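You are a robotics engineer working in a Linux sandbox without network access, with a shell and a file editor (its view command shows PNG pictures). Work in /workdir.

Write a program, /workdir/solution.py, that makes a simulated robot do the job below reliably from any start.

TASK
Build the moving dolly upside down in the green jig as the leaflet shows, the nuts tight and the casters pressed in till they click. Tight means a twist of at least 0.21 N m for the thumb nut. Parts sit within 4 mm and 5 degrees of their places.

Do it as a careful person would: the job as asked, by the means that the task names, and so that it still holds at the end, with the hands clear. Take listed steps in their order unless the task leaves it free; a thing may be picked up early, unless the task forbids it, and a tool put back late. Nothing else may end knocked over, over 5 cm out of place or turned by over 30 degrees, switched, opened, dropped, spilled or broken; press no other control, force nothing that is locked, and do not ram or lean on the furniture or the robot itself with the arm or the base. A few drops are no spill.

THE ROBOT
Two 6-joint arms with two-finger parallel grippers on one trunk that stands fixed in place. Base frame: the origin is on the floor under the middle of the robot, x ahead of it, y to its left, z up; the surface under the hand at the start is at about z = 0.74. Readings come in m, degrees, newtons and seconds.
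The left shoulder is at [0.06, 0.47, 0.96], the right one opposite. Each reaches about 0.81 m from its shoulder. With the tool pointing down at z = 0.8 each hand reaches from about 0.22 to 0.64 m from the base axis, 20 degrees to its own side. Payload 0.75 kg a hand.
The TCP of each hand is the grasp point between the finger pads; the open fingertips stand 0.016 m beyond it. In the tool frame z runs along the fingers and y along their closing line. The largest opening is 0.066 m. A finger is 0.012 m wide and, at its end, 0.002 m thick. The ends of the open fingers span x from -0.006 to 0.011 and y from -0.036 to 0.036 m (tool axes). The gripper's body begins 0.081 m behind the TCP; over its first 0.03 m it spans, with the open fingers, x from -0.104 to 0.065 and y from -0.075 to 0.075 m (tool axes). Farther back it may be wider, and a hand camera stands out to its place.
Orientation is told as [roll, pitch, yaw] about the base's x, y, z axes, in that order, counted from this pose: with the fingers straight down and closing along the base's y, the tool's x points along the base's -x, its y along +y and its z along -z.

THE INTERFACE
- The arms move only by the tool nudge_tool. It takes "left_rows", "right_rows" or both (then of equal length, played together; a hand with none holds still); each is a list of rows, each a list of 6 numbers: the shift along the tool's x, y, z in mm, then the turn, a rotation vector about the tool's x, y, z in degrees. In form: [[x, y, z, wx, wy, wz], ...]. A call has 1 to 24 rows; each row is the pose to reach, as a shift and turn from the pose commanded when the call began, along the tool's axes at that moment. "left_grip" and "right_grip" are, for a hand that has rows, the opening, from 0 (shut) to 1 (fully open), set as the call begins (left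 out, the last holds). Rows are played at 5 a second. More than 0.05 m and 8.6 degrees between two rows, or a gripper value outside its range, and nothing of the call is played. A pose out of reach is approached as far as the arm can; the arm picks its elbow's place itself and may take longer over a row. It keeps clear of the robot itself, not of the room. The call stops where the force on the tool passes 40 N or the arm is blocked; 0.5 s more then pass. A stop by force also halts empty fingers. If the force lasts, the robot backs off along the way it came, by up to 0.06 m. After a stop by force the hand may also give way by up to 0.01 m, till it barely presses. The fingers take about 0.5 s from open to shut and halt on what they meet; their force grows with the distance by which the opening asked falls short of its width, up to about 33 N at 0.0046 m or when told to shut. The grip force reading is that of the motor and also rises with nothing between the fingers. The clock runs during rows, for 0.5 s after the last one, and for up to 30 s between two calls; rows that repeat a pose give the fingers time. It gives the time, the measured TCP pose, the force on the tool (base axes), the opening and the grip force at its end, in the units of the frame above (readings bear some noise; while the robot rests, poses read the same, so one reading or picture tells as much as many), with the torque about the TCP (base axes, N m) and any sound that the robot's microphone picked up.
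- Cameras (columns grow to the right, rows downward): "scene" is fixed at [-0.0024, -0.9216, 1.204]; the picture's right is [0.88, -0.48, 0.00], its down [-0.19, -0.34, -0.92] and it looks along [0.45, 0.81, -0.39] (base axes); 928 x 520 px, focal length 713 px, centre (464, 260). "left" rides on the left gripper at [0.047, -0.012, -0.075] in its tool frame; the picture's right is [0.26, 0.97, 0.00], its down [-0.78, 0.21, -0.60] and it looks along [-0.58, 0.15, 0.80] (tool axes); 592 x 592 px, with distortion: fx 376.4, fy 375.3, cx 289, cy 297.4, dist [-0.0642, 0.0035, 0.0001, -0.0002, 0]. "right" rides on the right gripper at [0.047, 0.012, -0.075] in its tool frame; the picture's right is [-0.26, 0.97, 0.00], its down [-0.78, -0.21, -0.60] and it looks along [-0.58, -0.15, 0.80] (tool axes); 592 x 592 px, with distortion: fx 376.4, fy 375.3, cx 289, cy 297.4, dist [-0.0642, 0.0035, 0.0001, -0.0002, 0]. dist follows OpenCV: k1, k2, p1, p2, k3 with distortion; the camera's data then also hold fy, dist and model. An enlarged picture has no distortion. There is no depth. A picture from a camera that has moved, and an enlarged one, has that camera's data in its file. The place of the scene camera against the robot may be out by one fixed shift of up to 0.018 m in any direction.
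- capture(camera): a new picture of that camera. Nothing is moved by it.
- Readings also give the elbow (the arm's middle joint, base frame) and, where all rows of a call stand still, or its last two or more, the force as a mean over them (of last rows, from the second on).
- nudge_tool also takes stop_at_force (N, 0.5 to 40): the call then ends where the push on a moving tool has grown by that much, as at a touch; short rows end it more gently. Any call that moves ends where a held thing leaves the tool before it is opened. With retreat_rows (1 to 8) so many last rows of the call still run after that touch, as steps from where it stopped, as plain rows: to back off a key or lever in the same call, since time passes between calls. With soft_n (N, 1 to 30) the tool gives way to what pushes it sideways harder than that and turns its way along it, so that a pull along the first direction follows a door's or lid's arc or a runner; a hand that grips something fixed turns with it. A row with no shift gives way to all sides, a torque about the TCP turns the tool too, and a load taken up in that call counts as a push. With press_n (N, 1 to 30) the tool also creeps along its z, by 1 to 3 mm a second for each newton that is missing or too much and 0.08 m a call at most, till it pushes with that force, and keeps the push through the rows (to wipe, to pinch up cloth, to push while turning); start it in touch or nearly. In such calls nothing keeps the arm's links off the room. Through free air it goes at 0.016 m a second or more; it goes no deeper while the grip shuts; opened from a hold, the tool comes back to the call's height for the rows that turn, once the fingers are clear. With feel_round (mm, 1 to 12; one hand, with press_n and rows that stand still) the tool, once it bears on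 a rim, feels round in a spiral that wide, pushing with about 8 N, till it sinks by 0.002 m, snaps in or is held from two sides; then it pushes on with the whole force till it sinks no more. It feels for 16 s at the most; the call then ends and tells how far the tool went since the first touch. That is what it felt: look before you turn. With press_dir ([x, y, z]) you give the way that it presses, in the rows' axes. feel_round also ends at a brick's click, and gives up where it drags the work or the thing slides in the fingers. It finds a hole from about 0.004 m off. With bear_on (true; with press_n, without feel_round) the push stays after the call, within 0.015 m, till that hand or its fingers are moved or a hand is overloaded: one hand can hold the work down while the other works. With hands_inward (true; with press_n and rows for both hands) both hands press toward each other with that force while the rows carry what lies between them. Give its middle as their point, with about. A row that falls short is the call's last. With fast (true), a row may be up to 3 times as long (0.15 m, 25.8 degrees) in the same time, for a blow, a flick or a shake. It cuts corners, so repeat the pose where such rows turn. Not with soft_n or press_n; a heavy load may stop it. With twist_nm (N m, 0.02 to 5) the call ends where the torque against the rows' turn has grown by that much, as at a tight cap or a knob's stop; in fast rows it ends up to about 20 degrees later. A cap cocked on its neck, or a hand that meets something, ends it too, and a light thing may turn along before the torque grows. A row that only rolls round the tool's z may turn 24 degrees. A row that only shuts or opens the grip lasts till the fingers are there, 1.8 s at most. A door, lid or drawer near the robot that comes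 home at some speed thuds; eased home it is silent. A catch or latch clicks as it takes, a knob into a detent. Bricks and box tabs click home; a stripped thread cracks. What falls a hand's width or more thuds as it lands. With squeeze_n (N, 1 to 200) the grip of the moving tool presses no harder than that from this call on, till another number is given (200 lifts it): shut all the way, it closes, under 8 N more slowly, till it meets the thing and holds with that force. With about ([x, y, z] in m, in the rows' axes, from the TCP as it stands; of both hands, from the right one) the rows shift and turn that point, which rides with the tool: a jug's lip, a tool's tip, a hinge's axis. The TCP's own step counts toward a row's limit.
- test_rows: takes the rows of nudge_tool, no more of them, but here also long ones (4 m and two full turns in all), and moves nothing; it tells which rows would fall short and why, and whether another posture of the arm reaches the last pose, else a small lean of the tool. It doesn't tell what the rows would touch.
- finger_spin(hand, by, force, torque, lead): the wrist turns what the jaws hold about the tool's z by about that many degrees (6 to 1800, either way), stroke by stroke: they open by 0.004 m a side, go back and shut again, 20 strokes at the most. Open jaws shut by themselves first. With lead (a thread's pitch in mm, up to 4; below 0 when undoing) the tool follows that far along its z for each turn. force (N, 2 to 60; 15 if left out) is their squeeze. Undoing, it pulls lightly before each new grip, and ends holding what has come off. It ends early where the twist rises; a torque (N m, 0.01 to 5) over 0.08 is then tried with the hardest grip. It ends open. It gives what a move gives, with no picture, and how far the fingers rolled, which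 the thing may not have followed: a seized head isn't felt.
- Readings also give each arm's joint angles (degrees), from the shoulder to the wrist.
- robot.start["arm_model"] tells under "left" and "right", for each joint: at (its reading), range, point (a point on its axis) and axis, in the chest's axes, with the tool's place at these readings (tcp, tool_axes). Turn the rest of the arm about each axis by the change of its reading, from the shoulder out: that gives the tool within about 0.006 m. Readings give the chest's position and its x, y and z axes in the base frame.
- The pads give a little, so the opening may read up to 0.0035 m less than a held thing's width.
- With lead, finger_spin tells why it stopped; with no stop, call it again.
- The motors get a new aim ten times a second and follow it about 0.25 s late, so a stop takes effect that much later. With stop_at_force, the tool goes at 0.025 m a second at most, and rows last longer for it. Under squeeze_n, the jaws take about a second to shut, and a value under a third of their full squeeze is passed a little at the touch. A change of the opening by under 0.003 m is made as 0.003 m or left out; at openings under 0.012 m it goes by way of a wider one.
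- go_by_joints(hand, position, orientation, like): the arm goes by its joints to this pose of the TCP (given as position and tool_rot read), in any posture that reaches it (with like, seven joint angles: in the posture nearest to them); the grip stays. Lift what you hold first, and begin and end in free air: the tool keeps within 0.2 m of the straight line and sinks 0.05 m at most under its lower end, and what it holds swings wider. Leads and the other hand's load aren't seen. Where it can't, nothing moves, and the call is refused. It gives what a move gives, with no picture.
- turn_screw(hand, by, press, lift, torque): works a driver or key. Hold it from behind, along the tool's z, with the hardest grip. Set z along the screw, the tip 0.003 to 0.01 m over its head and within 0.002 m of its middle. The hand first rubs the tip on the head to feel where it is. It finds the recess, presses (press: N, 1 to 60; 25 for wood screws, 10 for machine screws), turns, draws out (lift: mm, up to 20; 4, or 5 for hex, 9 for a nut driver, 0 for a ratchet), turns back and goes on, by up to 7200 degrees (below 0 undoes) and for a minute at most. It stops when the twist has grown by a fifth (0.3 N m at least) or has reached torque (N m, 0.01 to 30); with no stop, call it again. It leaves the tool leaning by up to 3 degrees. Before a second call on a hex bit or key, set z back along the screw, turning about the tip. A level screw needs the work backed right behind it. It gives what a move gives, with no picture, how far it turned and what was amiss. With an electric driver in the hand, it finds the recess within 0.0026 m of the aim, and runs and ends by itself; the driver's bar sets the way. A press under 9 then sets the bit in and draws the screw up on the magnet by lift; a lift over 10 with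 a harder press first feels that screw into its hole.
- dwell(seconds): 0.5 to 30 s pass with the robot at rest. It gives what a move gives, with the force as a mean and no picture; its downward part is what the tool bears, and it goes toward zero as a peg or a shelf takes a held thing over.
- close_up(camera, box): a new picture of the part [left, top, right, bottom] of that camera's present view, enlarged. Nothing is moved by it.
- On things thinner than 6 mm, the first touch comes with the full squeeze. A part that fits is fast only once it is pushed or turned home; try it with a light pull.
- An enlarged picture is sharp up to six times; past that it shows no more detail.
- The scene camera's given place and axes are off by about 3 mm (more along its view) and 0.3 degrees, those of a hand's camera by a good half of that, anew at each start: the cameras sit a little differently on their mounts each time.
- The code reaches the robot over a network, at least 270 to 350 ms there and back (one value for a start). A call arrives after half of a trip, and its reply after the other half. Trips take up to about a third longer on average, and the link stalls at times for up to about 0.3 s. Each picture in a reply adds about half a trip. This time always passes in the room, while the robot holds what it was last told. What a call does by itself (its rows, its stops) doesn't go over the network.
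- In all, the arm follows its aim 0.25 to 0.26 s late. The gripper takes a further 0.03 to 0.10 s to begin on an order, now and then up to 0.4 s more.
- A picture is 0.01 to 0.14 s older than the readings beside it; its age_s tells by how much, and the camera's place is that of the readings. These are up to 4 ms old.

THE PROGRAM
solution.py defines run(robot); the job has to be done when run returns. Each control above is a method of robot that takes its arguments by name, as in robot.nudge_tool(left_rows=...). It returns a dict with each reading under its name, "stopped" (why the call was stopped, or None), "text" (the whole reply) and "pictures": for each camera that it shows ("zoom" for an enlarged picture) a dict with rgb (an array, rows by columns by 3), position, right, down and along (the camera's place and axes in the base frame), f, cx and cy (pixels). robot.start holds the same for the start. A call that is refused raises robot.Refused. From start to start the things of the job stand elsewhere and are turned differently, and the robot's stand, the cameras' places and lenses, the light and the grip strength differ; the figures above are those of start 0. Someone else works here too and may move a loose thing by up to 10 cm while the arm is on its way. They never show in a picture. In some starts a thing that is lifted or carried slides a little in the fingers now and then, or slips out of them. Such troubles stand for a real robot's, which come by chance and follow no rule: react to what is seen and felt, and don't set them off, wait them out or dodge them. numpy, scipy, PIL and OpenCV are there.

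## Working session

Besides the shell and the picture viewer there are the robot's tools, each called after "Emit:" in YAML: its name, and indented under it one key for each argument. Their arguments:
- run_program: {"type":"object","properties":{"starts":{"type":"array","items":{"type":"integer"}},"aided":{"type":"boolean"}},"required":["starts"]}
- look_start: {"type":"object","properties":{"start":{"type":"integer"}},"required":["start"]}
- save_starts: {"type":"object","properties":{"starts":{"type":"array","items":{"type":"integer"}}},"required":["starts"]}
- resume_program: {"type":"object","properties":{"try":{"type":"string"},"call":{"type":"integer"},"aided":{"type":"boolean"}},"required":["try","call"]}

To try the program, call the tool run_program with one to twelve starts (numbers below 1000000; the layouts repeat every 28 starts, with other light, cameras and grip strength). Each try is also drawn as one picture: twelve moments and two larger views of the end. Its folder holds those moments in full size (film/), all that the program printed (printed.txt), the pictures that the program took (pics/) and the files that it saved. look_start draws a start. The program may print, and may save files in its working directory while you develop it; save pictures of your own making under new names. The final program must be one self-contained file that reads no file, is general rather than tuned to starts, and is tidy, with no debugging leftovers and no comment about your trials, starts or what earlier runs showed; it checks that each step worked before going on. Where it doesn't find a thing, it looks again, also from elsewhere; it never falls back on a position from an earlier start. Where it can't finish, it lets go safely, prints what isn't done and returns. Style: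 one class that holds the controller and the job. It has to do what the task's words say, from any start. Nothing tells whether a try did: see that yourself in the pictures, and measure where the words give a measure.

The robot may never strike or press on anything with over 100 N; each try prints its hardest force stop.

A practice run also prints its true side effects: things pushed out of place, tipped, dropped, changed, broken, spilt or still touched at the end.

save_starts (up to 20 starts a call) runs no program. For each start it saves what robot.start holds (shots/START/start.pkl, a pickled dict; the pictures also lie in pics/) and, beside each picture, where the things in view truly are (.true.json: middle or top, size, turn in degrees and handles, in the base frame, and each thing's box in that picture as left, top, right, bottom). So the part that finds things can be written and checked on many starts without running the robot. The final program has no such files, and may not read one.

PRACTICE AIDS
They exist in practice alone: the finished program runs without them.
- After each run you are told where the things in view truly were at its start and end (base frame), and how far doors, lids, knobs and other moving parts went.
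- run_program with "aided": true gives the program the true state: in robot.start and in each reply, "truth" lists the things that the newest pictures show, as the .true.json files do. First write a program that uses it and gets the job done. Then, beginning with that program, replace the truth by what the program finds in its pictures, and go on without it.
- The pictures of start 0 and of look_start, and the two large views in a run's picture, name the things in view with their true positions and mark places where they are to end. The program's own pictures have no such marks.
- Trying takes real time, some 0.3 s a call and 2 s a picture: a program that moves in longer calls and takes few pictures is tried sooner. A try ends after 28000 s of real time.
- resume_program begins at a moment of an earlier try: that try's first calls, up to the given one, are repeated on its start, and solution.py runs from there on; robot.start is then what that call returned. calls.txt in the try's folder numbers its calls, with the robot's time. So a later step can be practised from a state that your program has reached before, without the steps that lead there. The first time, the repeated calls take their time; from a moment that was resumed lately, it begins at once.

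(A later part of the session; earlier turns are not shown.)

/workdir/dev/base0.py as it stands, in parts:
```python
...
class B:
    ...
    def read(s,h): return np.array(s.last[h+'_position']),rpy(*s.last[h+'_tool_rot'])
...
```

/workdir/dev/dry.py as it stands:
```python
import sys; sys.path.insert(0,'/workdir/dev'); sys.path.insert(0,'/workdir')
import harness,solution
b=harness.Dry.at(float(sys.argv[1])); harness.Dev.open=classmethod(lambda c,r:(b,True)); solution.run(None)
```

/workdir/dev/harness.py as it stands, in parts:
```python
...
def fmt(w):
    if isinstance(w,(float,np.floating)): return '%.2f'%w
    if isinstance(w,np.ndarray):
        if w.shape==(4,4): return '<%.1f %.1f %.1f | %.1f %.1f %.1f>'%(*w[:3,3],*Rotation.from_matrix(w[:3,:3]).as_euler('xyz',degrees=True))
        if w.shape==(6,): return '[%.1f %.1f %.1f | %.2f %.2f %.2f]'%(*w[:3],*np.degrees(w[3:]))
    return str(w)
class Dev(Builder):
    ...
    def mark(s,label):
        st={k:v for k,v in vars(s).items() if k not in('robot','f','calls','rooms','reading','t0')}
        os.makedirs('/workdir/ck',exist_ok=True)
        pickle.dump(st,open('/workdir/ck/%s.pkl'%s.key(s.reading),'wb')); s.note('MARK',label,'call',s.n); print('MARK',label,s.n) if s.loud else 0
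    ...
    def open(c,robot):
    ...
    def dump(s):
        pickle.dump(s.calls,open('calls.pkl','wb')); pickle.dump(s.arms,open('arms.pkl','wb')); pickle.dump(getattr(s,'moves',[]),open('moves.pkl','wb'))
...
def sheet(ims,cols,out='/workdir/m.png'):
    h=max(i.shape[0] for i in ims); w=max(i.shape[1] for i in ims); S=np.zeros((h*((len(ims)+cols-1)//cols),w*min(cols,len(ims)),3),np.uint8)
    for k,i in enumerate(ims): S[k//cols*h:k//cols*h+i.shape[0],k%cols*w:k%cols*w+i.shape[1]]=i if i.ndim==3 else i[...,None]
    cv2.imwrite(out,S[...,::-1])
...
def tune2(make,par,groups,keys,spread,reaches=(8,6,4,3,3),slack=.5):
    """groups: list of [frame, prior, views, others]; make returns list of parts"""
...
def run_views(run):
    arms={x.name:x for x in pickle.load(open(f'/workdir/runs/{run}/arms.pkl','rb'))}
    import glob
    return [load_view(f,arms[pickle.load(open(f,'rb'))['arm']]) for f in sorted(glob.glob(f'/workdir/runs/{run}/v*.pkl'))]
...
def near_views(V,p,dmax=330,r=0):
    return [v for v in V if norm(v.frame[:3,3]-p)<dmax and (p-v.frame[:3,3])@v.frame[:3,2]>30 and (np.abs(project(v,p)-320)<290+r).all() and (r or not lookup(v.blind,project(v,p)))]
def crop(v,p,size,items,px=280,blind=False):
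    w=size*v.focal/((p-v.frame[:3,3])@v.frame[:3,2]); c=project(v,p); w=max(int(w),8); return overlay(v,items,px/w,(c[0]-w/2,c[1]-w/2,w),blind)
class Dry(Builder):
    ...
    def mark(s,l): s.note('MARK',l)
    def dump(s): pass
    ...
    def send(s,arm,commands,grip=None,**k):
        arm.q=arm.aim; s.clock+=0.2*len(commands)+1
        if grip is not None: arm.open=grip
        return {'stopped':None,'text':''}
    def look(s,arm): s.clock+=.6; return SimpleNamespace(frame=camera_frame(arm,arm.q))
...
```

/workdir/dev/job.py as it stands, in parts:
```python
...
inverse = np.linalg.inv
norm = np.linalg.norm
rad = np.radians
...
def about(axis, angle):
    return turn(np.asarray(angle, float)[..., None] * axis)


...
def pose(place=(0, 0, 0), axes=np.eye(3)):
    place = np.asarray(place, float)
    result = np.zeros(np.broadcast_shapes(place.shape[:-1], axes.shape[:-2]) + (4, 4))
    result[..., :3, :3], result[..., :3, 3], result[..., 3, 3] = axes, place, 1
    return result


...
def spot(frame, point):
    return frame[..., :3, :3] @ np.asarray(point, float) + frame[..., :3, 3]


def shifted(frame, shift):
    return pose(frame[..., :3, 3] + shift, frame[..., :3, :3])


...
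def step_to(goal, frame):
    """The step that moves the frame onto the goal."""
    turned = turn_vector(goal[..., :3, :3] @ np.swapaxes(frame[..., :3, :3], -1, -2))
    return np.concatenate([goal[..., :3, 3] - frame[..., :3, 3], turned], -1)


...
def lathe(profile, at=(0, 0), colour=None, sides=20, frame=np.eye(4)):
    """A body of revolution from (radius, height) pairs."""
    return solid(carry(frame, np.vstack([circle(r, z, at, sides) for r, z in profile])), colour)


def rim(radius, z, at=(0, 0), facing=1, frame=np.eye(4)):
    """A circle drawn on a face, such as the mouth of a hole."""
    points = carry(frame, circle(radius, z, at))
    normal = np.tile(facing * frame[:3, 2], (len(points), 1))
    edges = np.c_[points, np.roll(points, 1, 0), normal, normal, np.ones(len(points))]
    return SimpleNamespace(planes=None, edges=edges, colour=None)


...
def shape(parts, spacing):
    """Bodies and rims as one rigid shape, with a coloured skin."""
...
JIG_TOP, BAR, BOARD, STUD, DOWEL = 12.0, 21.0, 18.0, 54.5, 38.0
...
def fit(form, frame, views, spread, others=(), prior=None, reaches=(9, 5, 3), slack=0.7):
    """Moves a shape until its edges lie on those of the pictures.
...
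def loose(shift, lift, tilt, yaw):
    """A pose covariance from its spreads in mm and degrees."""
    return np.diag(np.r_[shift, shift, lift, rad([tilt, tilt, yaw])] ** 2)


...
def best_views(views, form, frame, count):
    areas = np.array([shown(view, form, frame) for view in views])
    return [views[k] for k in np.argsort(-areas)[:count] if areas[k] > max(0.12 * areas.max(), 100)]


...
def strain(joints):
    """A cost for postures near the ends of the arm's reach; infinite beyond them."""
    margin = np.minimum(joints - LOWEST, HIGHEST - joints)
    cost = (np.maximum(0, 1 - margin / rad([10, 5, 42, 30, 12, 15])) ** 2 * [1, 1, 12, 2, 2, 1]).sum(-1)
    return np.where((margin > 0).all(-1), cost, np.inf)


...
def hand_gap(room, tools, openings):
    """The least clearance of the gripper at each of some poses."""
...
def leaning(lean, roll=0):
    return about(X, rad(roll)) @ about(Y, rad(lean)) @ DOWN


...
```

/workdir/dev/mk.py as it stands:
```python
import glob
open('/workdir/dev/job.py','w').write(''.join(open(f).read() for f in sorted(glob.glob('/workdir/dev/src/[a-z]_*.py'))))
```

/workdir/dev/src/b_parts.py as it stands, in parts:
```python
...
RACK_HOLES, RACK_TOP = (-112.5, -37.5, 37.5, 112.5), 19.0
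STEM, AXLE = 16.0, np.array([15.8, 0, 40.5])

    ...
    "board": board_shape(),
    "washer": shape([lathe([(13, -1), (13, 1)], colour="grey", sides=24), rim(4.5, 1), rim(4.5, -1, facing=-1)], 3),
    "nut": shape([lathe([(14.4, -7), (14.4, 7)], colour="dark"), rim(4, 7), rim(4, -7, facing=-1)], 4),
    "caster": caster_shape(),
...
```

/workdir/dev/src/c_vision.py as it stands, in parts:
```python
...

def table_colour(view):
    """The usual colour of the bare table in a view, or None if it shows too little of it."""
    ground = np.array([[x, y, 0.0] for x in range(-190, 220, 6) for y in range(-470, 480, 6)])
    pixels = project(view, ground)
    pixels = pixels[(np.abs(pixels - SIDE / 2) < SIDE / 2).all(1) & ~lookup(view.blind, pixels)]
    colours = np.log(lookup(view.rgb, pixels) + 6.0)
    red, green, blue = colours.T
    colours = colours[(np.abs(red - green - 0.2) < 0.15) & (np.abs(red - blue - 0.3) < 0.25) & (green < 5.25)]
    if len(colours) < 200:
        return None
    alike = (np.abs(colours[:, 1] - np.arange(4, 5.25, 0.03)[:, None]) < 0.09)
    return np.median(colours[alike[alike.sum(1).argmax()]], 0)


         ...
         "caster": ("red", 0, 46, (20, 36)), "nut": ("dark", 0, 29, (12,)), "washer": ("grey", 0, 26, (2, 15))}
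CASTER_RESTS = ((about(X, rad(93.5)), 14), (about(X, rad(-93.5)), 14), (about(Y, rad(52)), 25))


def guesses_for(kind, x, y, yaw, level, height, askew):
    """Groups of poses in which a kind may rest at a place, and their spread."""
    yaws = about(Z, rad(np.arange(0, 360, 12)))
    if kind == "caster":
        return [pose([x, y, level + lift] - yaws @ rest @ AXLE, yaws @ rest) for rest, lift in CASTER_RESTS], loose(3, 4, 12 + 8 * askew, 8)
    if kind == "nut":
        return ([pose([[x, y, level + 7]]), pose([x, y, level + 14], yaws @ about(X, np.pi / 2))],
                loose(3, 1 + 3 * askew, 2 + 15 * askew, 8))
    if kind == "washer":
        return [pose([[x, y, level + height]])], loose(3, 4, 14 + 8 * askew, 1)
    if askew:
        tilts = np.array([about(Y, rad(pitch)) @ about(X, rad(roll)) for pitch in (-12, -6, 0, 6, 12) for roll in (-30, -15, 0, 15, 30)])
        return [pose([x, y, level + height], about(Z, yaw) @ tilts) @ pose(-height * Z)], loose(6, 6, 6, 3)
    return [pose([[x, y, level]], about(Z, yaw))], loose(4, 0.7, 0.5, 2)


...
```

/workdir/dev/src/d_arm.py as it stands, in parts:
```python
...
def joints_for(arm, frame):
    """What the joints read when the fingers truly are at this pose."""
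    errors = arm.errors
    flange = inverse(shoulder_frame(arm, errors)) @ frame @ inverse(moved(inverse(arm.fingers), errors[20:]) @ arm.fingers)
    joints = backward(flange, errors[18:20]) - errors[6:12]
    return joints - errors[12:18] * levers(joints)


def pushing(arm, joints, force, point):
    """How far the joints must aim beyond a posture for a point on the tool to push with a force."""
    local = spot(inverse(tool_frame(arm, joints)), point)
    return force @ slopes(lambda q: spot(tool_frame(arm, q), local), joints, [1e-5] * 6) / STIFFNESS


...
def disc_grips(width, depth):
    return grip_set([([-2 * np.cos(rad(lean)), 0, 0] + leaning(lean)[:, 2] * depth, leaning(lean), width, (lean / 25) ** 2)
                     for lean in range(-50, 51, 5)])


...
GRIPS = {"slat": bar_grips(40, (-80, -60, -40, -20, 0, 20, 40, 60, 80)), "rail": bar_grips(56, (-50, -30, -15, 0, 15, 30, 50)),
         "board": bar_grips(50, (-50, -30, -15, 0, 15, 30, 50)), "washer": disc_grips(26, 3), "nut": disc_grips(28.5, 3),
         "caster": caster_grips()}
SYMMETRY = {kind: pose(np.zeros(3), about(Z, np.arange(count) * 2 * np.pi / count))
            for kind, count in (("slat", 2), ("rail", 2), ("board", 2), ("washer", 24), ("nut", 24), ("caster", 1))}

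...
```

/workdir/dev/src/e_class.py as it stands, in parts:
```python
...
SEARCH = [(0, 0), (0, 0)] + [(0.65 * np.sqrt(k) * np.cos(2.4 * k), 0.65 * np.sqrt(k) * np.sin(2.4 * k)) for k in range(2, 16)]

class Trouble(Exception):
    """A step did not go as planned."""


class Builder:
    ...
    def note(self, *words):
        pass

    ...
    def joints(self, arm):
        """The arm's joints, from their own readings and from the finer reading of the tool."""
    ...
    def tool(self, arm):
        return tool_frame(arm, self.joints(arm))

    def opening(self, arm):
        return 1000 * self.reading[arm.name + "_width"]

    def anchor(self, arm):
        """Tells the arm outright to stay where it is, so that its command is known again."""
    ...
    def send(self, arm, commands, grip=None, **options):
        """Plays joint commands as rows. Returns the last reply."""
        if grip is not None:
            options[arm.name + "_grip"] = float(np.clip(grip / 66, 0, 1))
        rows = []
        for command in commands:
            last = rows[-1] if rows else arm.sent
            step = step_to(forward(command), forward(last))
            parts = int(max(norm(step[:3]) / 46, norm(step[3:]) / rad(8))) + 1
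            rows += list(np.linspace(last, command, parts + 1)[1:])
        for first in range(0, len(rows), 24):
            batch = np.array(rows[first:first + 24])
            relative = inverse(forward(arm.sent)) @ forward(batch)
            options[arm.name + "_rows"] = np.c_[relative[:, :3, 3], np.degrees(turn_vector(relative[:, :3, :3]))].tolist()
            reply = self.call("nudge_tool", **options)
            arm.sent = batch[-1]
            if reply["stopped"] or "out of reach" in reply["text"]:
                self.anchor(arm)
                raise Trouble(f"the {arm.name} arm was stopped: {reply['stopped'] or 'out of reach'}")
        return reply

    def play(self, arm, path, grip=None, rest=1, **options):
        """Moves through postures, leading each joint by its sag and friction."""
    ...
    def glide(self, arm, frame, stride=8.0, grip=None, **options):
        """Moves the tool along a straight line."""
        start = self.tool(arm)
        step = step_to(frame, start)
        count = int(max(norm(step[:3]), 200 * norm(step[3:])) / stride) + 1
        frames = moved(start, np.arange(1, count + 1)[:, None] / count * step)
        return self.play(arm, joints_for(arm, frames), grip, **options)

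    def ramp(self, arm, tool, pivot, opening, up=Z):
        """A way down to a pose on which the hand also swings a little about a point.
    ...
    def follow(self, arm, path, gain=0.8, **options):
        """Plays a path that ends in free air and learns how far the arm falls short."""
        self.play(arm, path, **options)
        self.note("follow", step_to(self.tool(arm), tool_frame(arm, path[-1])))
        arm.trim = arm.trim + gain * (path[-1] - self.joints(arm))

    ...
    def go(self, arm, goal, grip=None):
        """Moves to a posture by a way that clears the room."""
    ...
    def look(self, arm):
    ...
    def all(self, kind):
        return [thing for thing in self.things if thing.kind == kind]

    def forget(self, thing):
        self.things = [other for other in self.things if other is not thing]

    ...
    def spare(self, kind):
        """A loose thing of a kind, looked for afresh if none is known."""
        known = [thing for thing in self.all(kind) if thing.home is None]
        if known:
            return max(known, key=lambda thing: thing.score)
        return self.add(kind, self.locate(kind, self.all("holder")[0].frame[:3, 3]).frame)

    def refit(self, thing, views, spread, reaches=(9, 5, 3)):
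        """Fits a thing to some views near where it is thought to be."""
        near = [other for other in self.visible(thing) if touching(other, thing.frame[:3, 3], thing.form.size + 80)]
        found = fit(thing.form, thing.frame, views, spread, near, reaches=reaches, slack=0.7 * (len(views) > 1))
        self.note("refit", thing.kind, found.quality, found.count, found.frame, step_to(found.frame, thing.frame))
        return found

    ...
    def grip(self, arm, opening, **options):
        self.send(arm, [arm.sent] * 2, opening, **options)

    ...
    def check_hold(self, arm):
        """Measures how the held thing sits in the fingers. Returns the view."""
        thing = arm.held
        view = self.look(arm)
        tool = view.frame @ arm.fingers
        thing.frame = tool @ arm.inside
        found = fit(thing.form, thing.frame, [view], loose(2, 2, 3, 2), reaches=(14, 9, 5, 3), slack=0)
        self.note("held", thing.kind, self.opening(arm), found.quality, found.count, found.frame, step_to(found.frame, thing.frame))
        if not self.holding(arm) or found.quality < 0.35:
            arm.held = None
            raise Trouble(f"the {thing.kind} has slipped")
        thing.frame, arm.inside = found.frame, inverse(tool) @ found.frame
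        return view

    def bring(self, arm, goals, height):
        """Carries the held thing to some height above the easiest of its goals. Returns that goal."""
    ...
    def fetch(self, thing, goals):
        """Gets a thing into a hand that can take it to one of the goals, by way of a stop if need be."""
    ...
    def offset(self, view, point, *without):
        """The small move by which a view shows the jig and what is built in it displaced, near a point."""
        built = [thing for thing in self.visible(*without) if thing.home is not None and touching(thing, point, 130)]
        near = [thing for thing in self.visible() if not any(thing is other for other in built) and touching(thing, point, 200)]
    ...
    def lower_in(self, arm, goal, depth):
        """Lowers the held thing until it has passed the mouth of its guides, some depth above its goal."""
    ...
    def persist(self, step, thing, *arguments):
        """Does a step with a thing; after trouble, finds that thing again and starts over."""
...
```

View /workdir/m.png

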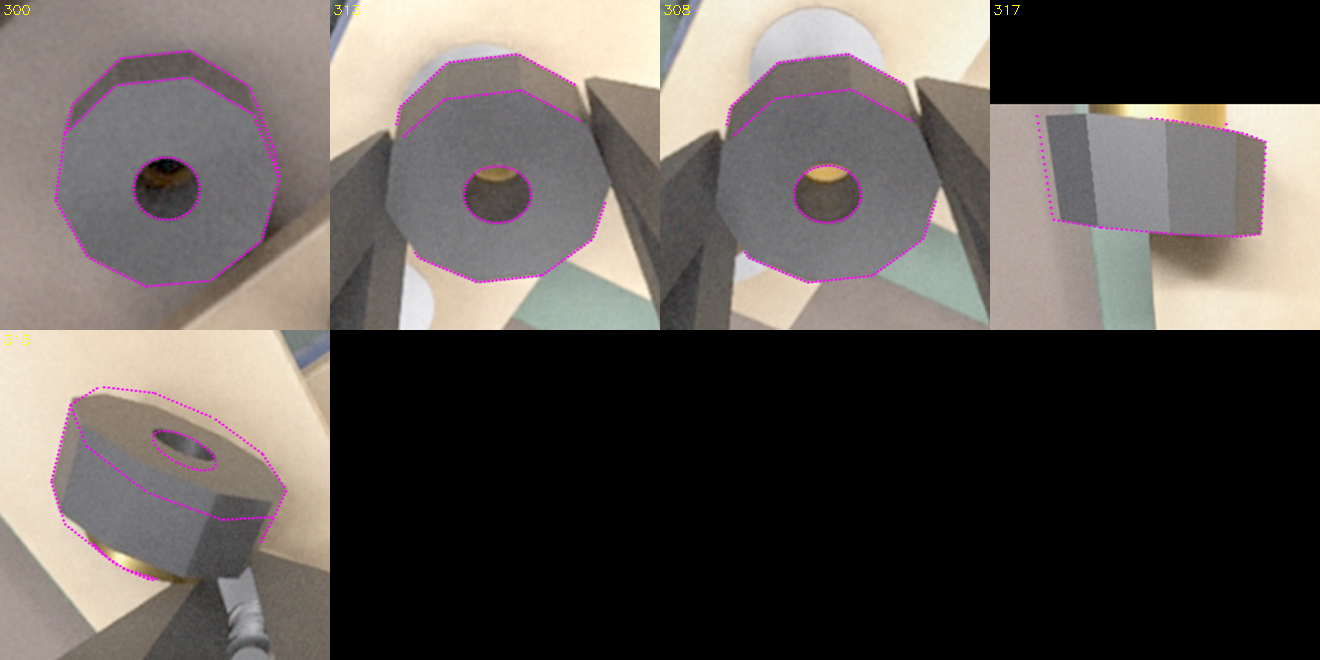

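```bash
cd /workdir && cat > /tmp/a.py <<'E'
import sys; sys.path.insert(0,'/workdir/dev')
from harness import *
def make(R=14.7,low=-3.3,r=9,h=4.3,top=7.3,bot=-7.3): return [lathe([(R,low),(R,top)],colour='dark',sides=10),lathe([(r,bot),(r,low)]),rim(h,top),rim(h,bot,facing=-1)]
F=shape(make(),4); Y3=about(Z,rad(np.arange(0,36,6))); G=[]
for run,P in (('024_start1',[(87.3,-376.5),(-16.2,-365.1),(174.7,-416.6)]),('023_start1',[(87.3,-376.5),(-16.2,-365.1),(174.7,-416.6)])):
    V=[v for v in run_views(run) if v.n<=300 and v.opening>60]
    for x,y in P:
        p=np.array([x,y,7.3]); W=best_views(near_views(V,p,260),F,pose(p),6)
        if len(W)<3: continue
        f=max((fit(F,fr,W,loose(1,1,.3,8),slack=.3) for fr in pose(p,Y3)),key=lambda f:f.quality); print(len(W),fmt(f.frame),fmt(f.quality)); G.append([f.frame,f.frame,W,()])
par=tune2(make,dict(R=14.7,low=-3.3,r=9,h=4.3,top=7.3,bot=-7.3),G,['R','low','h'],loose(2,2,.3,8),reaches=(4,3,3,3),slack=.3)
print([fmt(g[0]) for g in G])
def make(R=13,h=4.5,t=1): return [lathe([(R,-t),(R,t)],colour='grey',sides=48),rim(h,t),rim(h,-t,facing=-1)]
F=shape(make(),4);G=[]
V=[v for v in run_views('023_start1') if v.opening>60]
for x in (-85.5,-25.3,34.7):
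    p=np.array([x,-414.3,17]); W=best_views(near_views(V,p,260),F,pose(p),8); f=fit(F,pose(p),W,loose(1,1,.3,.1),slack=.3); G.append([f.frame,f.frame,W,()])
tune2(make,dict(R=13,h=4.5,t=1),G,['R','h'],loose(2,2,.3,.1),reaches=(4,3,3,3),slack=.3); print([fmt(g[0]) for g in G])
V={v.n:v for v in run_views('024_start1')}
sheet([crop(V[n],np.array(p),40,[],440) for n,p in((225,[-77,-100,60]),(244,[79,-99.5,60]),(297,[79,100,60]))],3)
E
python3 /tmp/a.py
```

```text
6 <87.7 -375.8 7.3 | -0.0 0.1 36.7> 0.72
6 <-16.4 -364.5 7.3 | 0.1 0.0 30.2> 0.72
4 <175.6 -415.9 6.8 | 0.0 0.0 23.7> 0.67
6 <87.8 -375.6 7.1 | -0.0 0.0 0.4> 0.70
6 <-16.0 -365.0 7.8 | 0.0 -0.1 30.3> 0.71
6 <175.2 -416.4 7.4 | 0.1 0.2 22.9> 0.76
{'R': 14.56, 'low': -3.59, 'h': 4.08} q [0.74 0.73 0.7  0.71 0.73 0.77]
['<87.6 -375.8 7.6 | 0.0 -0.0 37.0>', '<-16.3 -364.7 7.6 | 0.5 -0.0 30.1>', '<175.8 -415.9 6.7 | 0.0 -0.1 23.8>', '<87.7 -375.8 7.7 | 0.1 -0.0 0.5>', '<-15.8 -365.2 8.5 | 0.3 -0.1 30.3>', '<174.8 -416.3 8.2 | -0.0 0.1 23.0>']
{'R': 12.96, 'h': 4.39} q [0.56 0.74 0.8 ]
['<-84.5 -414.3 17.4 | 0.0 0.0 0.0>', '<-25.3 -414.3 17.2 | 0.1 0.2 0.0>', '<34.5 -414.4 17.5 | 0.1 0.0 -0.0>']
```

View /workdir/m.png

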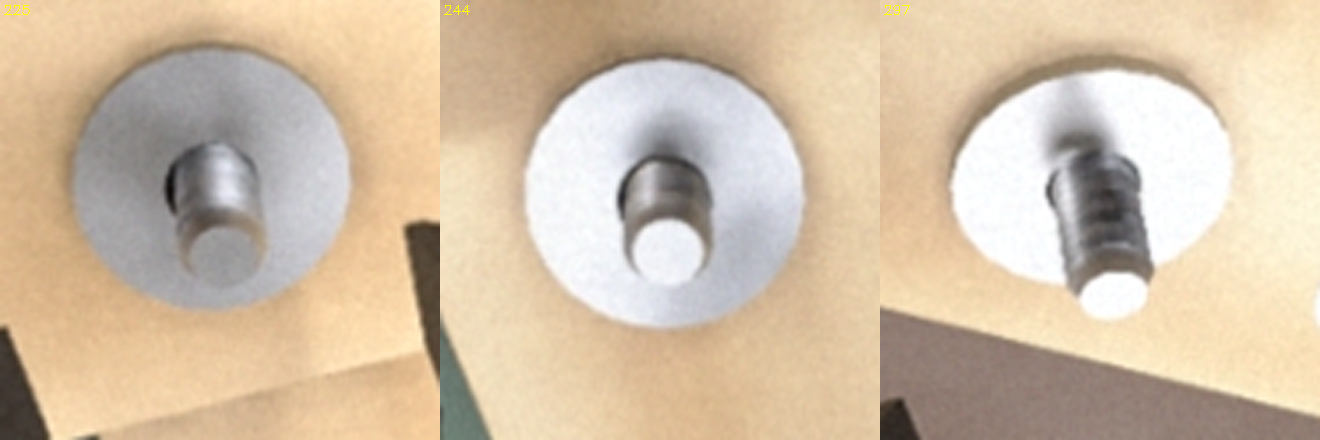

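```bash
cd /workdir && python3 - <<'E'
p='dev/src/b_parts.py'; s=open(p).read()
s=s.replace('''    "nut": shape([lathe([(14.4, -7), (14.4, 7)], colour="dark"), rim(4, 7), rim(4, -7, facing=-1)], 4),''','''    "nut": shape([lathe([(14.56, -3.6), (14.56, NUT)], colour="dark", sides=10), lathe([(9, -NUT), (9, -3.6)]),
                  rim(4.1, NUT), rim(4.1, -NUT, facing=-1)], 4),''')
s=s.replace("rim(4.5, 1), rim(4.5, -1, facing=-1)]","rim(4.4, 1), rim(4.4, -1, facing=-1)]")
s=s.replace("STEM, AXLE = 16.0,","NUT, STEM, AXLE = 7.3, 16.0,")
open(p,'w').write(s)
p='dev/src/c_vision.py'; s=open(p).read()
s=s.replace('''        return ([pose([[x, y, level + 7]]), pose([x, y, level + 14], yaws @ about(X, np.pi / 2))],
                loose(3, 1 + 3 * askew, 2 + 15 * askew, 8))''','''        rests = [pose([[x, y, level + NUT]]), pose([[x, y, level + NUT]], about(X, np.pi)), pose([x, y, level + 14], yaws @ about(X, np.pi / 2))]
        return [rest @ twist for rest in rests for twist in TWISTS], loose(3, 1 + 3 * askew, 2 + 15 * askew, 6)''')
s=s.replace('''def guesses_for(''','''TWISTS = pose(np.zeros(3), about(Z, rad([0, -12, 12])))


def guesses_for(''').replace("(about(Y, rad(52)), 25))\n\n\nTWISTS","(about(Y, rad(52)), 25))\nTWISTS")
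s=s.replace('''def table_colour(view):''','''def refine(thing, views, spread, others=(), **options):
    """Fits a thing near its pose; a nut's corners may be turned any way."""
    starts = thing.frame @ TWISTS if thing.kind == "nut" else [thing.frame]
    return max((fit(thing.form, frame, views, spread, others, **options) for frame in starts), key=lambda found: found.quality)


def table_colour(view):''')
open(p,'w').write(s)
p='dev/src/e_class.py'; s=open(p).read()
s=s.replace("found = fit(thing.form, thing.frame, views, spread, near, reaches=reaches","found = refine(thing, views, spread, near, reaches=reaches")
s=s.replace("found = fit(thing.form, thing.frame, [view], loose(2, 2, 3, 2), reaches","found = refine(thing, [view], loose(2, 2, 3, 3), reaches")
open(p,'w').write(s)
p='dev/src/d_arm.py'; s=open(p).read()
s=s.replace('("nut", 24)','("nut", 10)').replace("disc_grips(28.5, 3)","disc_grips(27.7, 3)")
open(p,'w').write(s)
E
python3 dev/mk.py
cat > solution.py <<'E'
import sys; sys.path.insert(0,'/workdir/dev')
from harness import *
def studs(b):
    S=[spot(r.frame,[x,0,0]) for r in b.all('rail') for x in (-78,78)]
    return sorted(S,key=lambda p:(round(p[1]/100),p[0]))
def run(robot):
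    b,resumed=Dev.open(robot)
    try:
        arm=b.right; nut=arm.held; p=studs(b)[0]
        b.check_hold(arm); b.check_hold(arm); b.note('inside',arm.inside)
        goals=pose([p[0],p[1],66.5+NUT],about(Z,rad(np.arange(0,360,5))))
        q=joints_for(arm,goals@inverse(arm.inside)); goal=goals[np.abs(q[:,5]+rad(150)).argmin()]
        b.go(arm,joints_for(arm,shifted(goal,24*Z)@inverse(arm.inside)))
        seen=b.offset(b.check_hold(arm),goal[:3,3])@goal
        def state(l):
            v=b.check_hold(arm); C=b.offset(v,goal[:3,3])
            b.note('STATE',l,step_to(inverse(C)@nut.frame,goal),np.degrees(b.joints(arm)[5]),b.reading['right_ft_force'],b.reading['right_ft_torque'])
            return step_to(inverse(C)@nut.frame,goal)[2]
        for attempt,(x,y) in enumerate(SEARCH[:6]):
            way=b.ramp(arm,seen@inverse(arm.inside),seen[:3,3],arm.width); aside=np.array([x,y,0,0,0,0])
            b.follow(arm,way([6,14,17,14,11] if attempt else [22,18,14,11],aside)); b.follow(arm,way([9,7,5],aside),0.6); state('above')
            b.play(arm,way([3,1,-1,-3,-5],aside))
            if state('tap')<-0.8: break
        top=b.tool(arm); c=spot(top@arm.inside,[0,0,0]); c[:2]=seen[:2,3]
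        def at(a,dz): return joints_for(arm,pose(c+dz*Z,about(Z,-rad(a)))@pose(-c)@top)
        for k in range(5):
            A=np.linspace(60*k,60*k+60,9)[1:]; path=np.array([at(a,-1.25*a/360) for a in A])
            b.play(arm,path+pushing(arm,path[0],-4*Z,c)); state('turned %d'%A[-1])
        b.play(arm,path[-1:]+pushing(arm,path[0],8*Z,c),rest=3); state('pull')
        b.play(arm,path[-1:]+pushing(arm,path[0],-2*Z,c),rest=3); state('back')
        b.mark('threaded')
        b.grip(arm,38); arm.held=None
        path=np.array([at(a,-1) for a in np.linspace(300,0,16)]); b.play(arm,path)
        v=b.look(arm); nut.frame=b.refit(nut,[v],loose(2,2,3,5)).frame; b.note('free',step_to(inverse(b.offset(v,goal[:3,3]))@nut.frame,goal))
        b.grip(arm,0); arm.held,arm.inside=nut,inverse(b.tool(arm))@nut.frame; state('regrip')
        path=np.array([at(a,-1-1.25*a/360) for a in np.linspace(0,300,40)]); b.play(arm,path); state('second stroke')
    except Trouble as e: b.note('TROUBLE',e); print(e)
    finally: b.dump()
E
```

```text
(no output)
```

Emit:
resume_program:
  try: "024_start1"
  call: 308

```text
start 1: the program ran to its end; ended at 682 s after 33 calls; force stops 0; side effects: dolly nut3 is still touched; picture: runs/025_start1/film.png
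truly, at the start (base frame, m): middle slat middle [0.625, -0.126, 0.759], turned -3.0 degrees; carpeted rail middle [0.379, -0.32, 0.767], turned -90.0 degrees; long board middle [0.495, 0.145, 0.749], turned 1.0 degrees; carpeted rail middle [0.514, 0.36, 0.767], turned 51.0 degrees; long board middle [0.473, 0.223, 0.749], turned 2.0 degrees; washer middle [0.36, -0.493, 0.757], turned -90.0 degrees; washer middle [0.42, -0.493, 0.757], turned -90.0 degrees; washer middle [0.48, -0.493, 0.757], turned -90.0 degrees; washer middle [0.524, -0.495, 0.753], turned -90.0 degrees; thumb nut middle [0.63, -0.283, 0.747], turned -17.0 degrees; caster middle [0.545, -0.293, 0.755], turned -92.0 degrees; thumb nut middle [0.429, -0.443, 0.747], turned 120.0 degrees; caster middle [0.284, -0.465, 0.755], turned -34.0 degrees; thumb nut middle [0.62, -0.494, 0.747], turned 113.0 degrees; caster middle [0.622, -0.389, 0.755], turned -4.0 degrees; thumb nut middle [0.533, -0.454, 0.747], turned 163.0 degrees
truly, at the end (base frame, m): middle slat middle [0.446, -0.078, 0.771], turned -90.0 degrees; carpeted rail middle [0.446, -0.178, 0.779], turned -90.0 degrees; long board middle [0.524, -0.077, 0.783], turned -90.0 degrees; carpeted rail middle [0.445, 0.022, 0.779], turned -90.0 degrees; long board middle [0.368, -0.078, 0.783], turned 90.0 degrees; washer middle [0.524, -0.177, 0.793], turned 0.0 degrees; washer middle [0.368, -0.177, 0.793], turned -91.0 degrees; washer middle [0.367, 0.022, 0.793], turned 79.0 degrees; thumb nut middle [0.63, -0.283, 0.747], turned -17.0 degrees; caster middle [0.545, -0.293, 0.755], turned -92.0 degrees; thumb nut middle [0.429, -0.443, 0.747], turned 120.0 degrees; caster middle [0.284, -0.465, 0.755], turned -34.0 degrees; thumb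 nut middle [0.62, -0.494, 0.747], turned 113.0 degrees; caster middle [0.622, -0.389, 0.755], turned -4.0 degrees; thumb nut middle [0.368, -0.178, 0.807], turned -117.0 degrees; caster middle [0.73, -0.371, 0.755], turned -16.0 degrees
```

```bash
cd /workdir; W=200 dev/lg 025_start1 "STATE|>>|TROUBLE|free|inside|held"
```

```text
309 614s held nut 27.30 0.68 186 <-79.2 -96.6 100.7 | 1.1 -2.4 72.9> [-1.1 1.9 3.0 | 3.35 0.74 -1.20]
310 614s held nut 27.30 0.69 183 <-79.2 -96.5 100.8 | 1.2 -2.6 72.5> [-0.0 0.1 0.2 | 0.21 0.04 -0.39]
310 614s inside <1.4 -0.0 11.4 | -178.3 -0.1 62.2>
313 627s held nut 27.30 0.71 179 <-76.3 -98.9 97.1 | 0.2 -0.1 -50.0> [0.0 0.0 -0.0 | 0.27 -0.26 -0.07]
316 631s held nut 27.30 0.73 181 <-77.8 -100.8 79.0 | 0.8 -1.3 -50.1> [0.1 -0.0 0.1 | -0.20 -0.20 0.09]
316 631s STATE above [-1.1 -0.3 4.6 | -0.59 -1.42 -0.16] -149.96 [-7.4, -5.8, 1.1] [-0.08, -0.05, -0.02]
318 634s held nut 27.30 0.71 181 <-77.2 -100.6 69.3 | 0.3 0.0 -49.2> [-0.2 -0.0 0.0 | 0.34 -0.35 0.63]
318 634s STATE tap [-0.8 -0.3 -5.1 | 0.13 -0.19 0.69] -151.94 [-3.1, -0.1, 5.5] [-0.12, 0.01, -0.08]
320 637s held nut 27.30 0.70 180 <-77.0 -100.4 68.7 | 0.2 0.1 -108.5> [-0.0 0.1 -0.1 | -0.03 -0.16 0.51]
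320 637s STATE turned 60 [-1.0 -0.5 -5.6 | 0.12 -0.22 -58.56] -94.32 [2.9, 2.1, 2.5] [-0.02, -0.08, 0.2]
322 640s held nut 27.30 0.76 179 <-76.9 -100.0 68.6 | 0.0 0.2 -167.6> [-0.0 -0.0 0.2 | 0.46 0.04 0.90]
322 640s STATE turned 120 [-1.0 -0.6 -5.9 | 0.33 -0.15 -117.69] -33.91 [7.1, 5.8, 2.9] [-0.03, 0.2, 0.09]
324 644s held nut 27.00 0.72 181 <-76.7 -100.3 68.2 | -0.0 -0.3 134.0> [-0.0 -0.0 0.1 | 0.18 -0.07 1.50]
324 644s STATE turned 180 [-0.7 -0.7 -7.2 | 0.93 0.23 -176.07] 27.82 [4.4, 3.9, 2.7] [-0.15, -0.04, 0.11]
326 647s held nut 25.70 0.72 170 <-76.6 -100.5 68.0 | 0.4 0.1 79.9> [0.2 -0.3 0.7 | 0.24 0.07 5.95]
326 647s STATE turned 240 [-0.9 -0.5 -6.7 | -0.06 0.09 129.93] 89.99 [-7.7, -6.0, 7.8] [0.14, -0.15, 0.16]
328 650s held nut 25.70 0.72 170 <-76.7 -100.8 68.0 | 0.3 -0.2 21.3> [0.0 -0.0 0.1 | 0.53 0.01 1.35]
328 650s STATE turned 300 [-1.0 -1.4 -6.8 | 0.37 -0.30 71.32] 149.81 [-3.0, -2.9, 6.2] [0.11, -0.1, 0.21]
330 652s held nut 26.00 0.72 175 <-75.8 -99.5 71.7 | 0.3 0.7 21.1> [0.0 0.0 -0.1 | -0.64 0.86 0.42]
330 652s STATE pull [1.2 -0.3 -2.1 | 0.45 0.60 71.14] 150.28 [0.4, 2.8, -10.5] [-0.15, 0.43, -0.09]
332 655s held nut 25.70 0.72 170 <-76.9 -101.4 68.1 | 0.5 0.0 22.1> [-0.0 -0.0 -0.2 | 0.52 -0.66 0.48]
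332 655s STATE back [-1.0 -1.4 -6.8 | 0.56 -0.11 71.96] 149.73 [-0.7, 2.6, 7.8] [-0.08, -0.16, -0.06]
336 668s free [-0.8 -0.5 -6.1 | 0.38 -0.40 70.97]
338 670s held nut 27.60 0.71 185 <-77.1 -100.9 68.2 | -0.1 -0.4 21.9> [0.1 0.5 0.1 | -0.52 -0.37 0.81]
338 670s STATE regrip [-0.8 -0.3 -6.1 | -0.28 -0.36 71.73] -152.24 [-2.3, -3.0, 2.4] [0.1, 0.19, -0.11]
341 681s held nut 27.60 0.73 183 <-76.9 -100.3 66.8 | -0.0 -0.5 81.7> [-0.0 0.1 -0.1 | -0.30 -0.24 -0.44]
341 681s STATE second stroke [-0.8 -0.4 -6.5 | 0.20 -0.74 131.54] 149.55 [-5.0, -3.6, 0.9] [0.06, -0.09, 0.11]
```

```bash
cd /workdir && python3 - <<'E'
p='dev/src/e_class.py'; s=open(p).read()
s=s.replace('''            parts = int(max(norm(step[:3]) / 46, norm(step[3:]) / rad(8))) + 1''','''            parts = int(max(norm(step[:3]) / 46, norm(step[3:]) / rad(24 if options.get("fast") else 8))) + 1''')
s=s.replace('''                self.anchor(arm)
                raise Trouble(f"the {arm.name} arm was stopped''','''                self.anchor(arm)
                if "twist_nm" in options and "left the tool" not in reply["text"]:
                    break
                raise Trouble(f"the {arm.name} arm was stopped''')
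s+='''
    # ------------------------------------------------------------ nuts

    def sweep(self, arm, centre, inside):
        """The headings through which a hand can turn a nut clockwise without letting go."""
        headings = -rad(np.arange(0, 720, 4))
        tools = pose(centre, about(Z, headings[:90])) @ inverse(inside)
        good = strain(joints_for(arm, tools)) < 8
        good[good] = hand_gap(self.room(), tools[good], 42) > 1
        runs = np.split(np.arange(180), np.flatnonzero(~np.tile(good, 2)))
        return headings[max(runs, key=len)[1:]][:80]

    def twist_felt(self, arm, reply):
        """The torque, in N m, with which the last joint turns the fingers."""
        return -self.tool(arm)[:3, 2] @ reply[arm.name + "_ft_torque"]

    def stroke(self, arm, centre, inside, headings, pace, **options):
        """Turns the hand about a stud, following the thread."""
        count = int(abs(headings[-1] - headings[0]) / rad(pace)) + 2
        headings = np.linspace(headings[0], headings[-1], count)[1:]
        sink = PITCH * np.minimum(headings - headings[0], 0) / (2 * np.pi)
        path = joints_for(arm, pose(centre + sink[:, None] * Z, about(Z, headings)) @ inverse(inside))
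        return self.play(arm, path + pushing(arm, path[0], -2.0 * Z * bool(arm.held), centre), fast=pace > 8, **options)

    def start_nut(self, nut, stud):
        """Sets a nut on the plain nose of a stud."""
        goal = pose(stud + (NUT - NOSE) * Z)
        arm = self.fetch(nut, goal[None])
        goal = self.bring(arm, goal[None], NOSE + 24)
        seen = self.offset(self.check_hold(arm), goal[:3, 3]) @ goal
        self.lower_in(arm, seen, NOSE)
        return arm, seen
'''
s=s.replace('''class Trouble(Exception):''','''PITCH, NOSE = 1.5, 5.2


class Trouble(Exception):''').replace("]\n\n\nPITCH, NOSE","]\nPITCH, NOSE")
open(p,'w').write(s)
E
python3 dev/mk.py
cat > solution.py <<'E'
import sys; sys.path.insert(0,'/workdir/dev')
from harness import *
def studs(b):
    S=[spot(r.frame,[x,0,STUD]) for r in b.all('rail') for x in (-78,78)]
    return sorted(S,key=lambda p:(round(p[1]/100),p[0]))
def spin(b,arm,nut,seen,stud,mode):
    room=b.room(); centre=seen[:3,3].copy()
    b.grip(arm,40); arm.held=None; nut.frame=seen; b.forget(nut)
    cands=[(len(b.sweep(arm,np.r_[centre[:2],60.3],inverse(g)))-abs(l)/5,l,inverse(g)) for l in range(-45,46,5) for g in [pose(np.zeros(3),leaning(l))@pose([-1.5,0,-11.5])]]
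    _,lean,inside=max(cands,key=lambda c:c[0]); H=b.sweep(arm,np.r_[centre[:2],60.3],inside); b.note('sweep',lean,np.degrees(H[[0,-1]]))
    b.glide(arm,shifted(b.tool(arm),30*Z))
    t0=pose(centre,about(Z,H[0]))@inverse(inside)
    b.go(arm,joints_for(arm,shifted(t0,30*Z)),42)
    way=b.ramp(arm,t0,centre,42); b.follow(arm,way([22,16,10])); b.follow(arm,way([6,3,0]))
    b.things.append(nut)
    def see():
        v=b.look(arm); f=b.refit(nut,[v],loose(1.5,1.5,2,8)); nut.frame=f.frame; C=b.offset(v,stud)
        b.note('NUT',inverse(C)@f.frame,'in tool',inverse(b.tool(arm))@f.frame,b.opening(arm)); return C,(inverse(C)@f.frame)[2,3]
    for k in range(40):
        if k%(1 if lean==0 else 3)==0:
            C,z=see(); centre=spot(C,np.r_[stud[:2],z])
        b.grip(arm,0); arm.held,arm.inside=nut,inside
        pace=(20 if z>62.2 else 7.5) if abs(lean)<10 else 6
        r=b.stroke(arm,centre,inside,H,pace,twist_nm=0.3)
        b.note('stroke',k,pace,r['stopped'],b.twist_felt(arm,r),r['right_ft_force'],r['right_ft_torque'],1000*r['right_width'],step_to(b.tool(arm)@inside,pose(centre))[:3])
        f=b.tool(arm)@inside; h=np.arctan2(f[1,0],f[0,0]); h=H[np.abs(np.angle(np.exp(1j*(H-h)))).argmin()]
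        centre[2]-=PITCH*(H[0]-h)/2/np.pi; z-=PITCH*(H[0]-h)/2/np.pi; nut.frame=pose(centre,nut.frame[:3,:3])
        if r['stopped']: see()
        b.grip(arm,42); arm.held=None
        b.stroke(arm,centre,inside,[h,H[0]],22 if abs(lean)<10 else 7.5)
        b.note('back',step_to(b.tool(arm)@inside,pose(centre))[:3])
        if r['stopped'] and z<61.5: break
    C,z=see(); b.grip(arm,0); arm.held=nut
    for k in range(mode):
        r=b.stroke(arm,centre,inside,[H[0]-rad(3*k),H[0]-rad(3*k+3)],3); b.note('step',k,b.twist_felt(arm,r),b.opening(arm),np.degrees(arm.sent[5]-b.joints(arm)[5]))
        if k%4==3: see()
    b.anchor(arm); b.grip(arm,42); arm.held=None; b.glide(arm,shifted(b.tool(arm),30*Z)); see(); nut.home=nut.frame
def run(robot):
    b,resumed=Dev.open(robot)
    try:
        arm=b.right; nut=arm.held; S=studs(b); arm.width=27.7
        b.check_hold(arm); goal=pose(S[0]+(NUT-NOSE)*Z,nut.frame[:3,:3]); goal=pose(goal[:3,3],about(Z,np.arctan2(goal[1,0],goal[0,0])))
        seen=b.offset(b.check_hold(arm),goal[:3,3])@goal; b.lower_in(arm,seen,NOSE)
        spin(b,arm,nut,seen,S[0],16); b.mark('nut')
        for stud in (S[3],S[2],S[1]):
            nut=b.spare('nut'); arm,seen=b.persist(b.start_nut,nut,stud)
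            spin(b,arm,nut,seen,stud,8); b.mark('nut')
    except Trouble as e: b.note('TROUBLE',e); print(e)
    finally: b.dump()
E
cat >> dev/harness.py <<'E'
    def twist_felt(s,arm,r): return 0.
E
python3 - <<'E'
p='/workdir/dev/harness.py'; s=open(p).read()
s=s.replace("return {'stopped':None,'text':''}","return {'stopped':None,'text':'','right_ft_force':0,'right_ft_torque':0,'right_width':0}")
open(p,'w').write(s)
E
python3 dev/dry.py 614 | grep -v -E "stroke|back|NUT|step" | head -30
```

```text
  9 sweep 0 [-156. -472.]
  724 MARK nut
  724 plans [6.21  inf]
  724 fetch nut right <4.6 -3.3 12.8 | 180.0 30.0 -36.0> <77.3 100.1 68.6 | 0.0 0.0 0.0>
  738 bring 0.45 <77.3 100.1 68.6 | 0.0 0.0 -108.0>
  753 sweep -45 [-264. -360.]
  1230 MARK nut
  1230 plans [0.35  inf]
  1230 fetch nut right <-0.0 -0.1 13.2 | -180.0 5.0 -108.0> <-78.7 100.8 68.6 | 0.0 0.0 0.0>
  1245 bring 0.11 <-78.7 100.8 68.6 | 0.0 0.0 0.0>
  1260 sweep 0 [-140. -456.]
  1959 MARK nut
  1959 plans [1.14  inf]
  1959 fetch nut right <-3.2 0.0 12.3 | 180.0 -10.0 -0.0> <79.0 -99.5 68.6 | 0.0 0.0 0.0>
  1973 bring 0.02 <79.0 -99.5 68.6 | 0.0 0.0 0.0>
  1984 sweep 0 [-168. -484.]
  2680 MARK nut
```

```bash
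cd /workdir && python3 - <<'E'
p='solution.py'; s=open(p).read()
s=s.replace("    for k in range(40):\n","    low=0\n    for k in range(36):\n")
s=s.replace("centre=spot(C,np.r_[stud[:2],z])\n","centre=spot(C,np.r_[stud[:2],z]); low+=z<61\n            if low>2: break\n")
open(p,'w').write(s)
E
```

```text
(no output)
```

Emit:
resume_program:
  try: "024_start1"
  call: 308

```text
start 1: the program ran to its end; ended at 1449 s after 405 calls; force stops 0; side effects: none; picture: runs/026_start1/film.png
truly, at the start (base frame, m): middle slat middle [0.625, -0.126, 0.759], turned -3.0 degrees; carpeted rail middle [0.379, -0.32, 0.767], turned -90.0 degrees; long board middle [0.495, 0.145, 0.749], turned 1.0 degrees; carpeted rail middle [0.514, 0.36, 0.767], turned 51.0 degrees; long board middle [0.473, 0.223, 0.749], turned 2.0 degrees; washer middle [0.36, -0.493, 0.757], turned -90.0 degrees; washer middle [0.42, -0.493, 0.757], turned -90.0 degrees; washer middle [0.48, -0.493, 0.757], turned -90.0 degrees; washer middle [0.524, -0.495, 0.753], turned -90.0 degrees; thumb nut middle [0.63, -0.283, 0.747], turned -17.0 degrees; caster middle [0.545, -0.293, 0.755], turned -92.0 degrees; thumb nut middle [0.429, -0.443, 0.747], turned 120.0 degrees; caster middle [0.284, -0.465, 0.755], turned -34.0 degrees; thumb nut middle [0.62, -0.494, 0.747], turned 113.0 degrees; caster middle [0.622, -0.389, 0.755], turned -4.0 degrees; thumb nut middle [0.533, -0.454, 0.747], turned 163.0 degrees
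truly, at the end (base frame, m): middle slat middle [0.444, -0.078, 0.771], turned -90.0 degrees; carpeted rail middle [0.446, -0.178, 0.78], turned -89.0 degrees; long board middle [0.522, -0.077, 0.783], turned -89.0 degrees; carpeted rail middle [0.444, 0.023, 0.78], turned -90.0 degrees; long board middle [0.367, -0.078, 0.783], turned 90.0 degrees; washer middle [0.522, 0.023, 0.793], turned -160.0 degrees; washer middle [0.367, -0.178, 0.793], turned -91.0 degrees; thumb nut middle [0.524, -0.177, 0.801], turned -58.0 degrees; caster middle [0.545, -0.293, 0.755], turned -92.0 degrees; thumb nut middle [0.522, 0.023, 0.801], turned -21.0 degrees; caster middle [0.284, -0.465, 0.755], turned -34.0 degrees; caster middle [0.622, -0.389, 0.755], turned -4.0 degrees; thumb nut middle [0.368, -0.178, 0.801], turned -156.0 degrees; caster middle [0.73, -0.371, 0.755], turned -16.0 degrees; first dolly wheel middle [0.52, -0.305, 0.754], turned to -0.0 degrees (shut 0.0, open 360.0); third dolly wheel middle [0.632, -0.415, 0.754], turned to -0.0 degrees (shut 0.0, open 360.0)
truly, parts that move: first dolly wheel turns from 0 (shut) to 360 (open) degrees: -0 at the start, -0 to -0 on the way, -0 at the end; third dolly wheel turns from 0 (shut) to 360 (open) degrees: -0 at the start, -0 to -0 on the way, -0 at the end
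the right arm was stopped: stopped in row 8 (right hand): the held thing left the tool; the commanded pose is now the measured one
```

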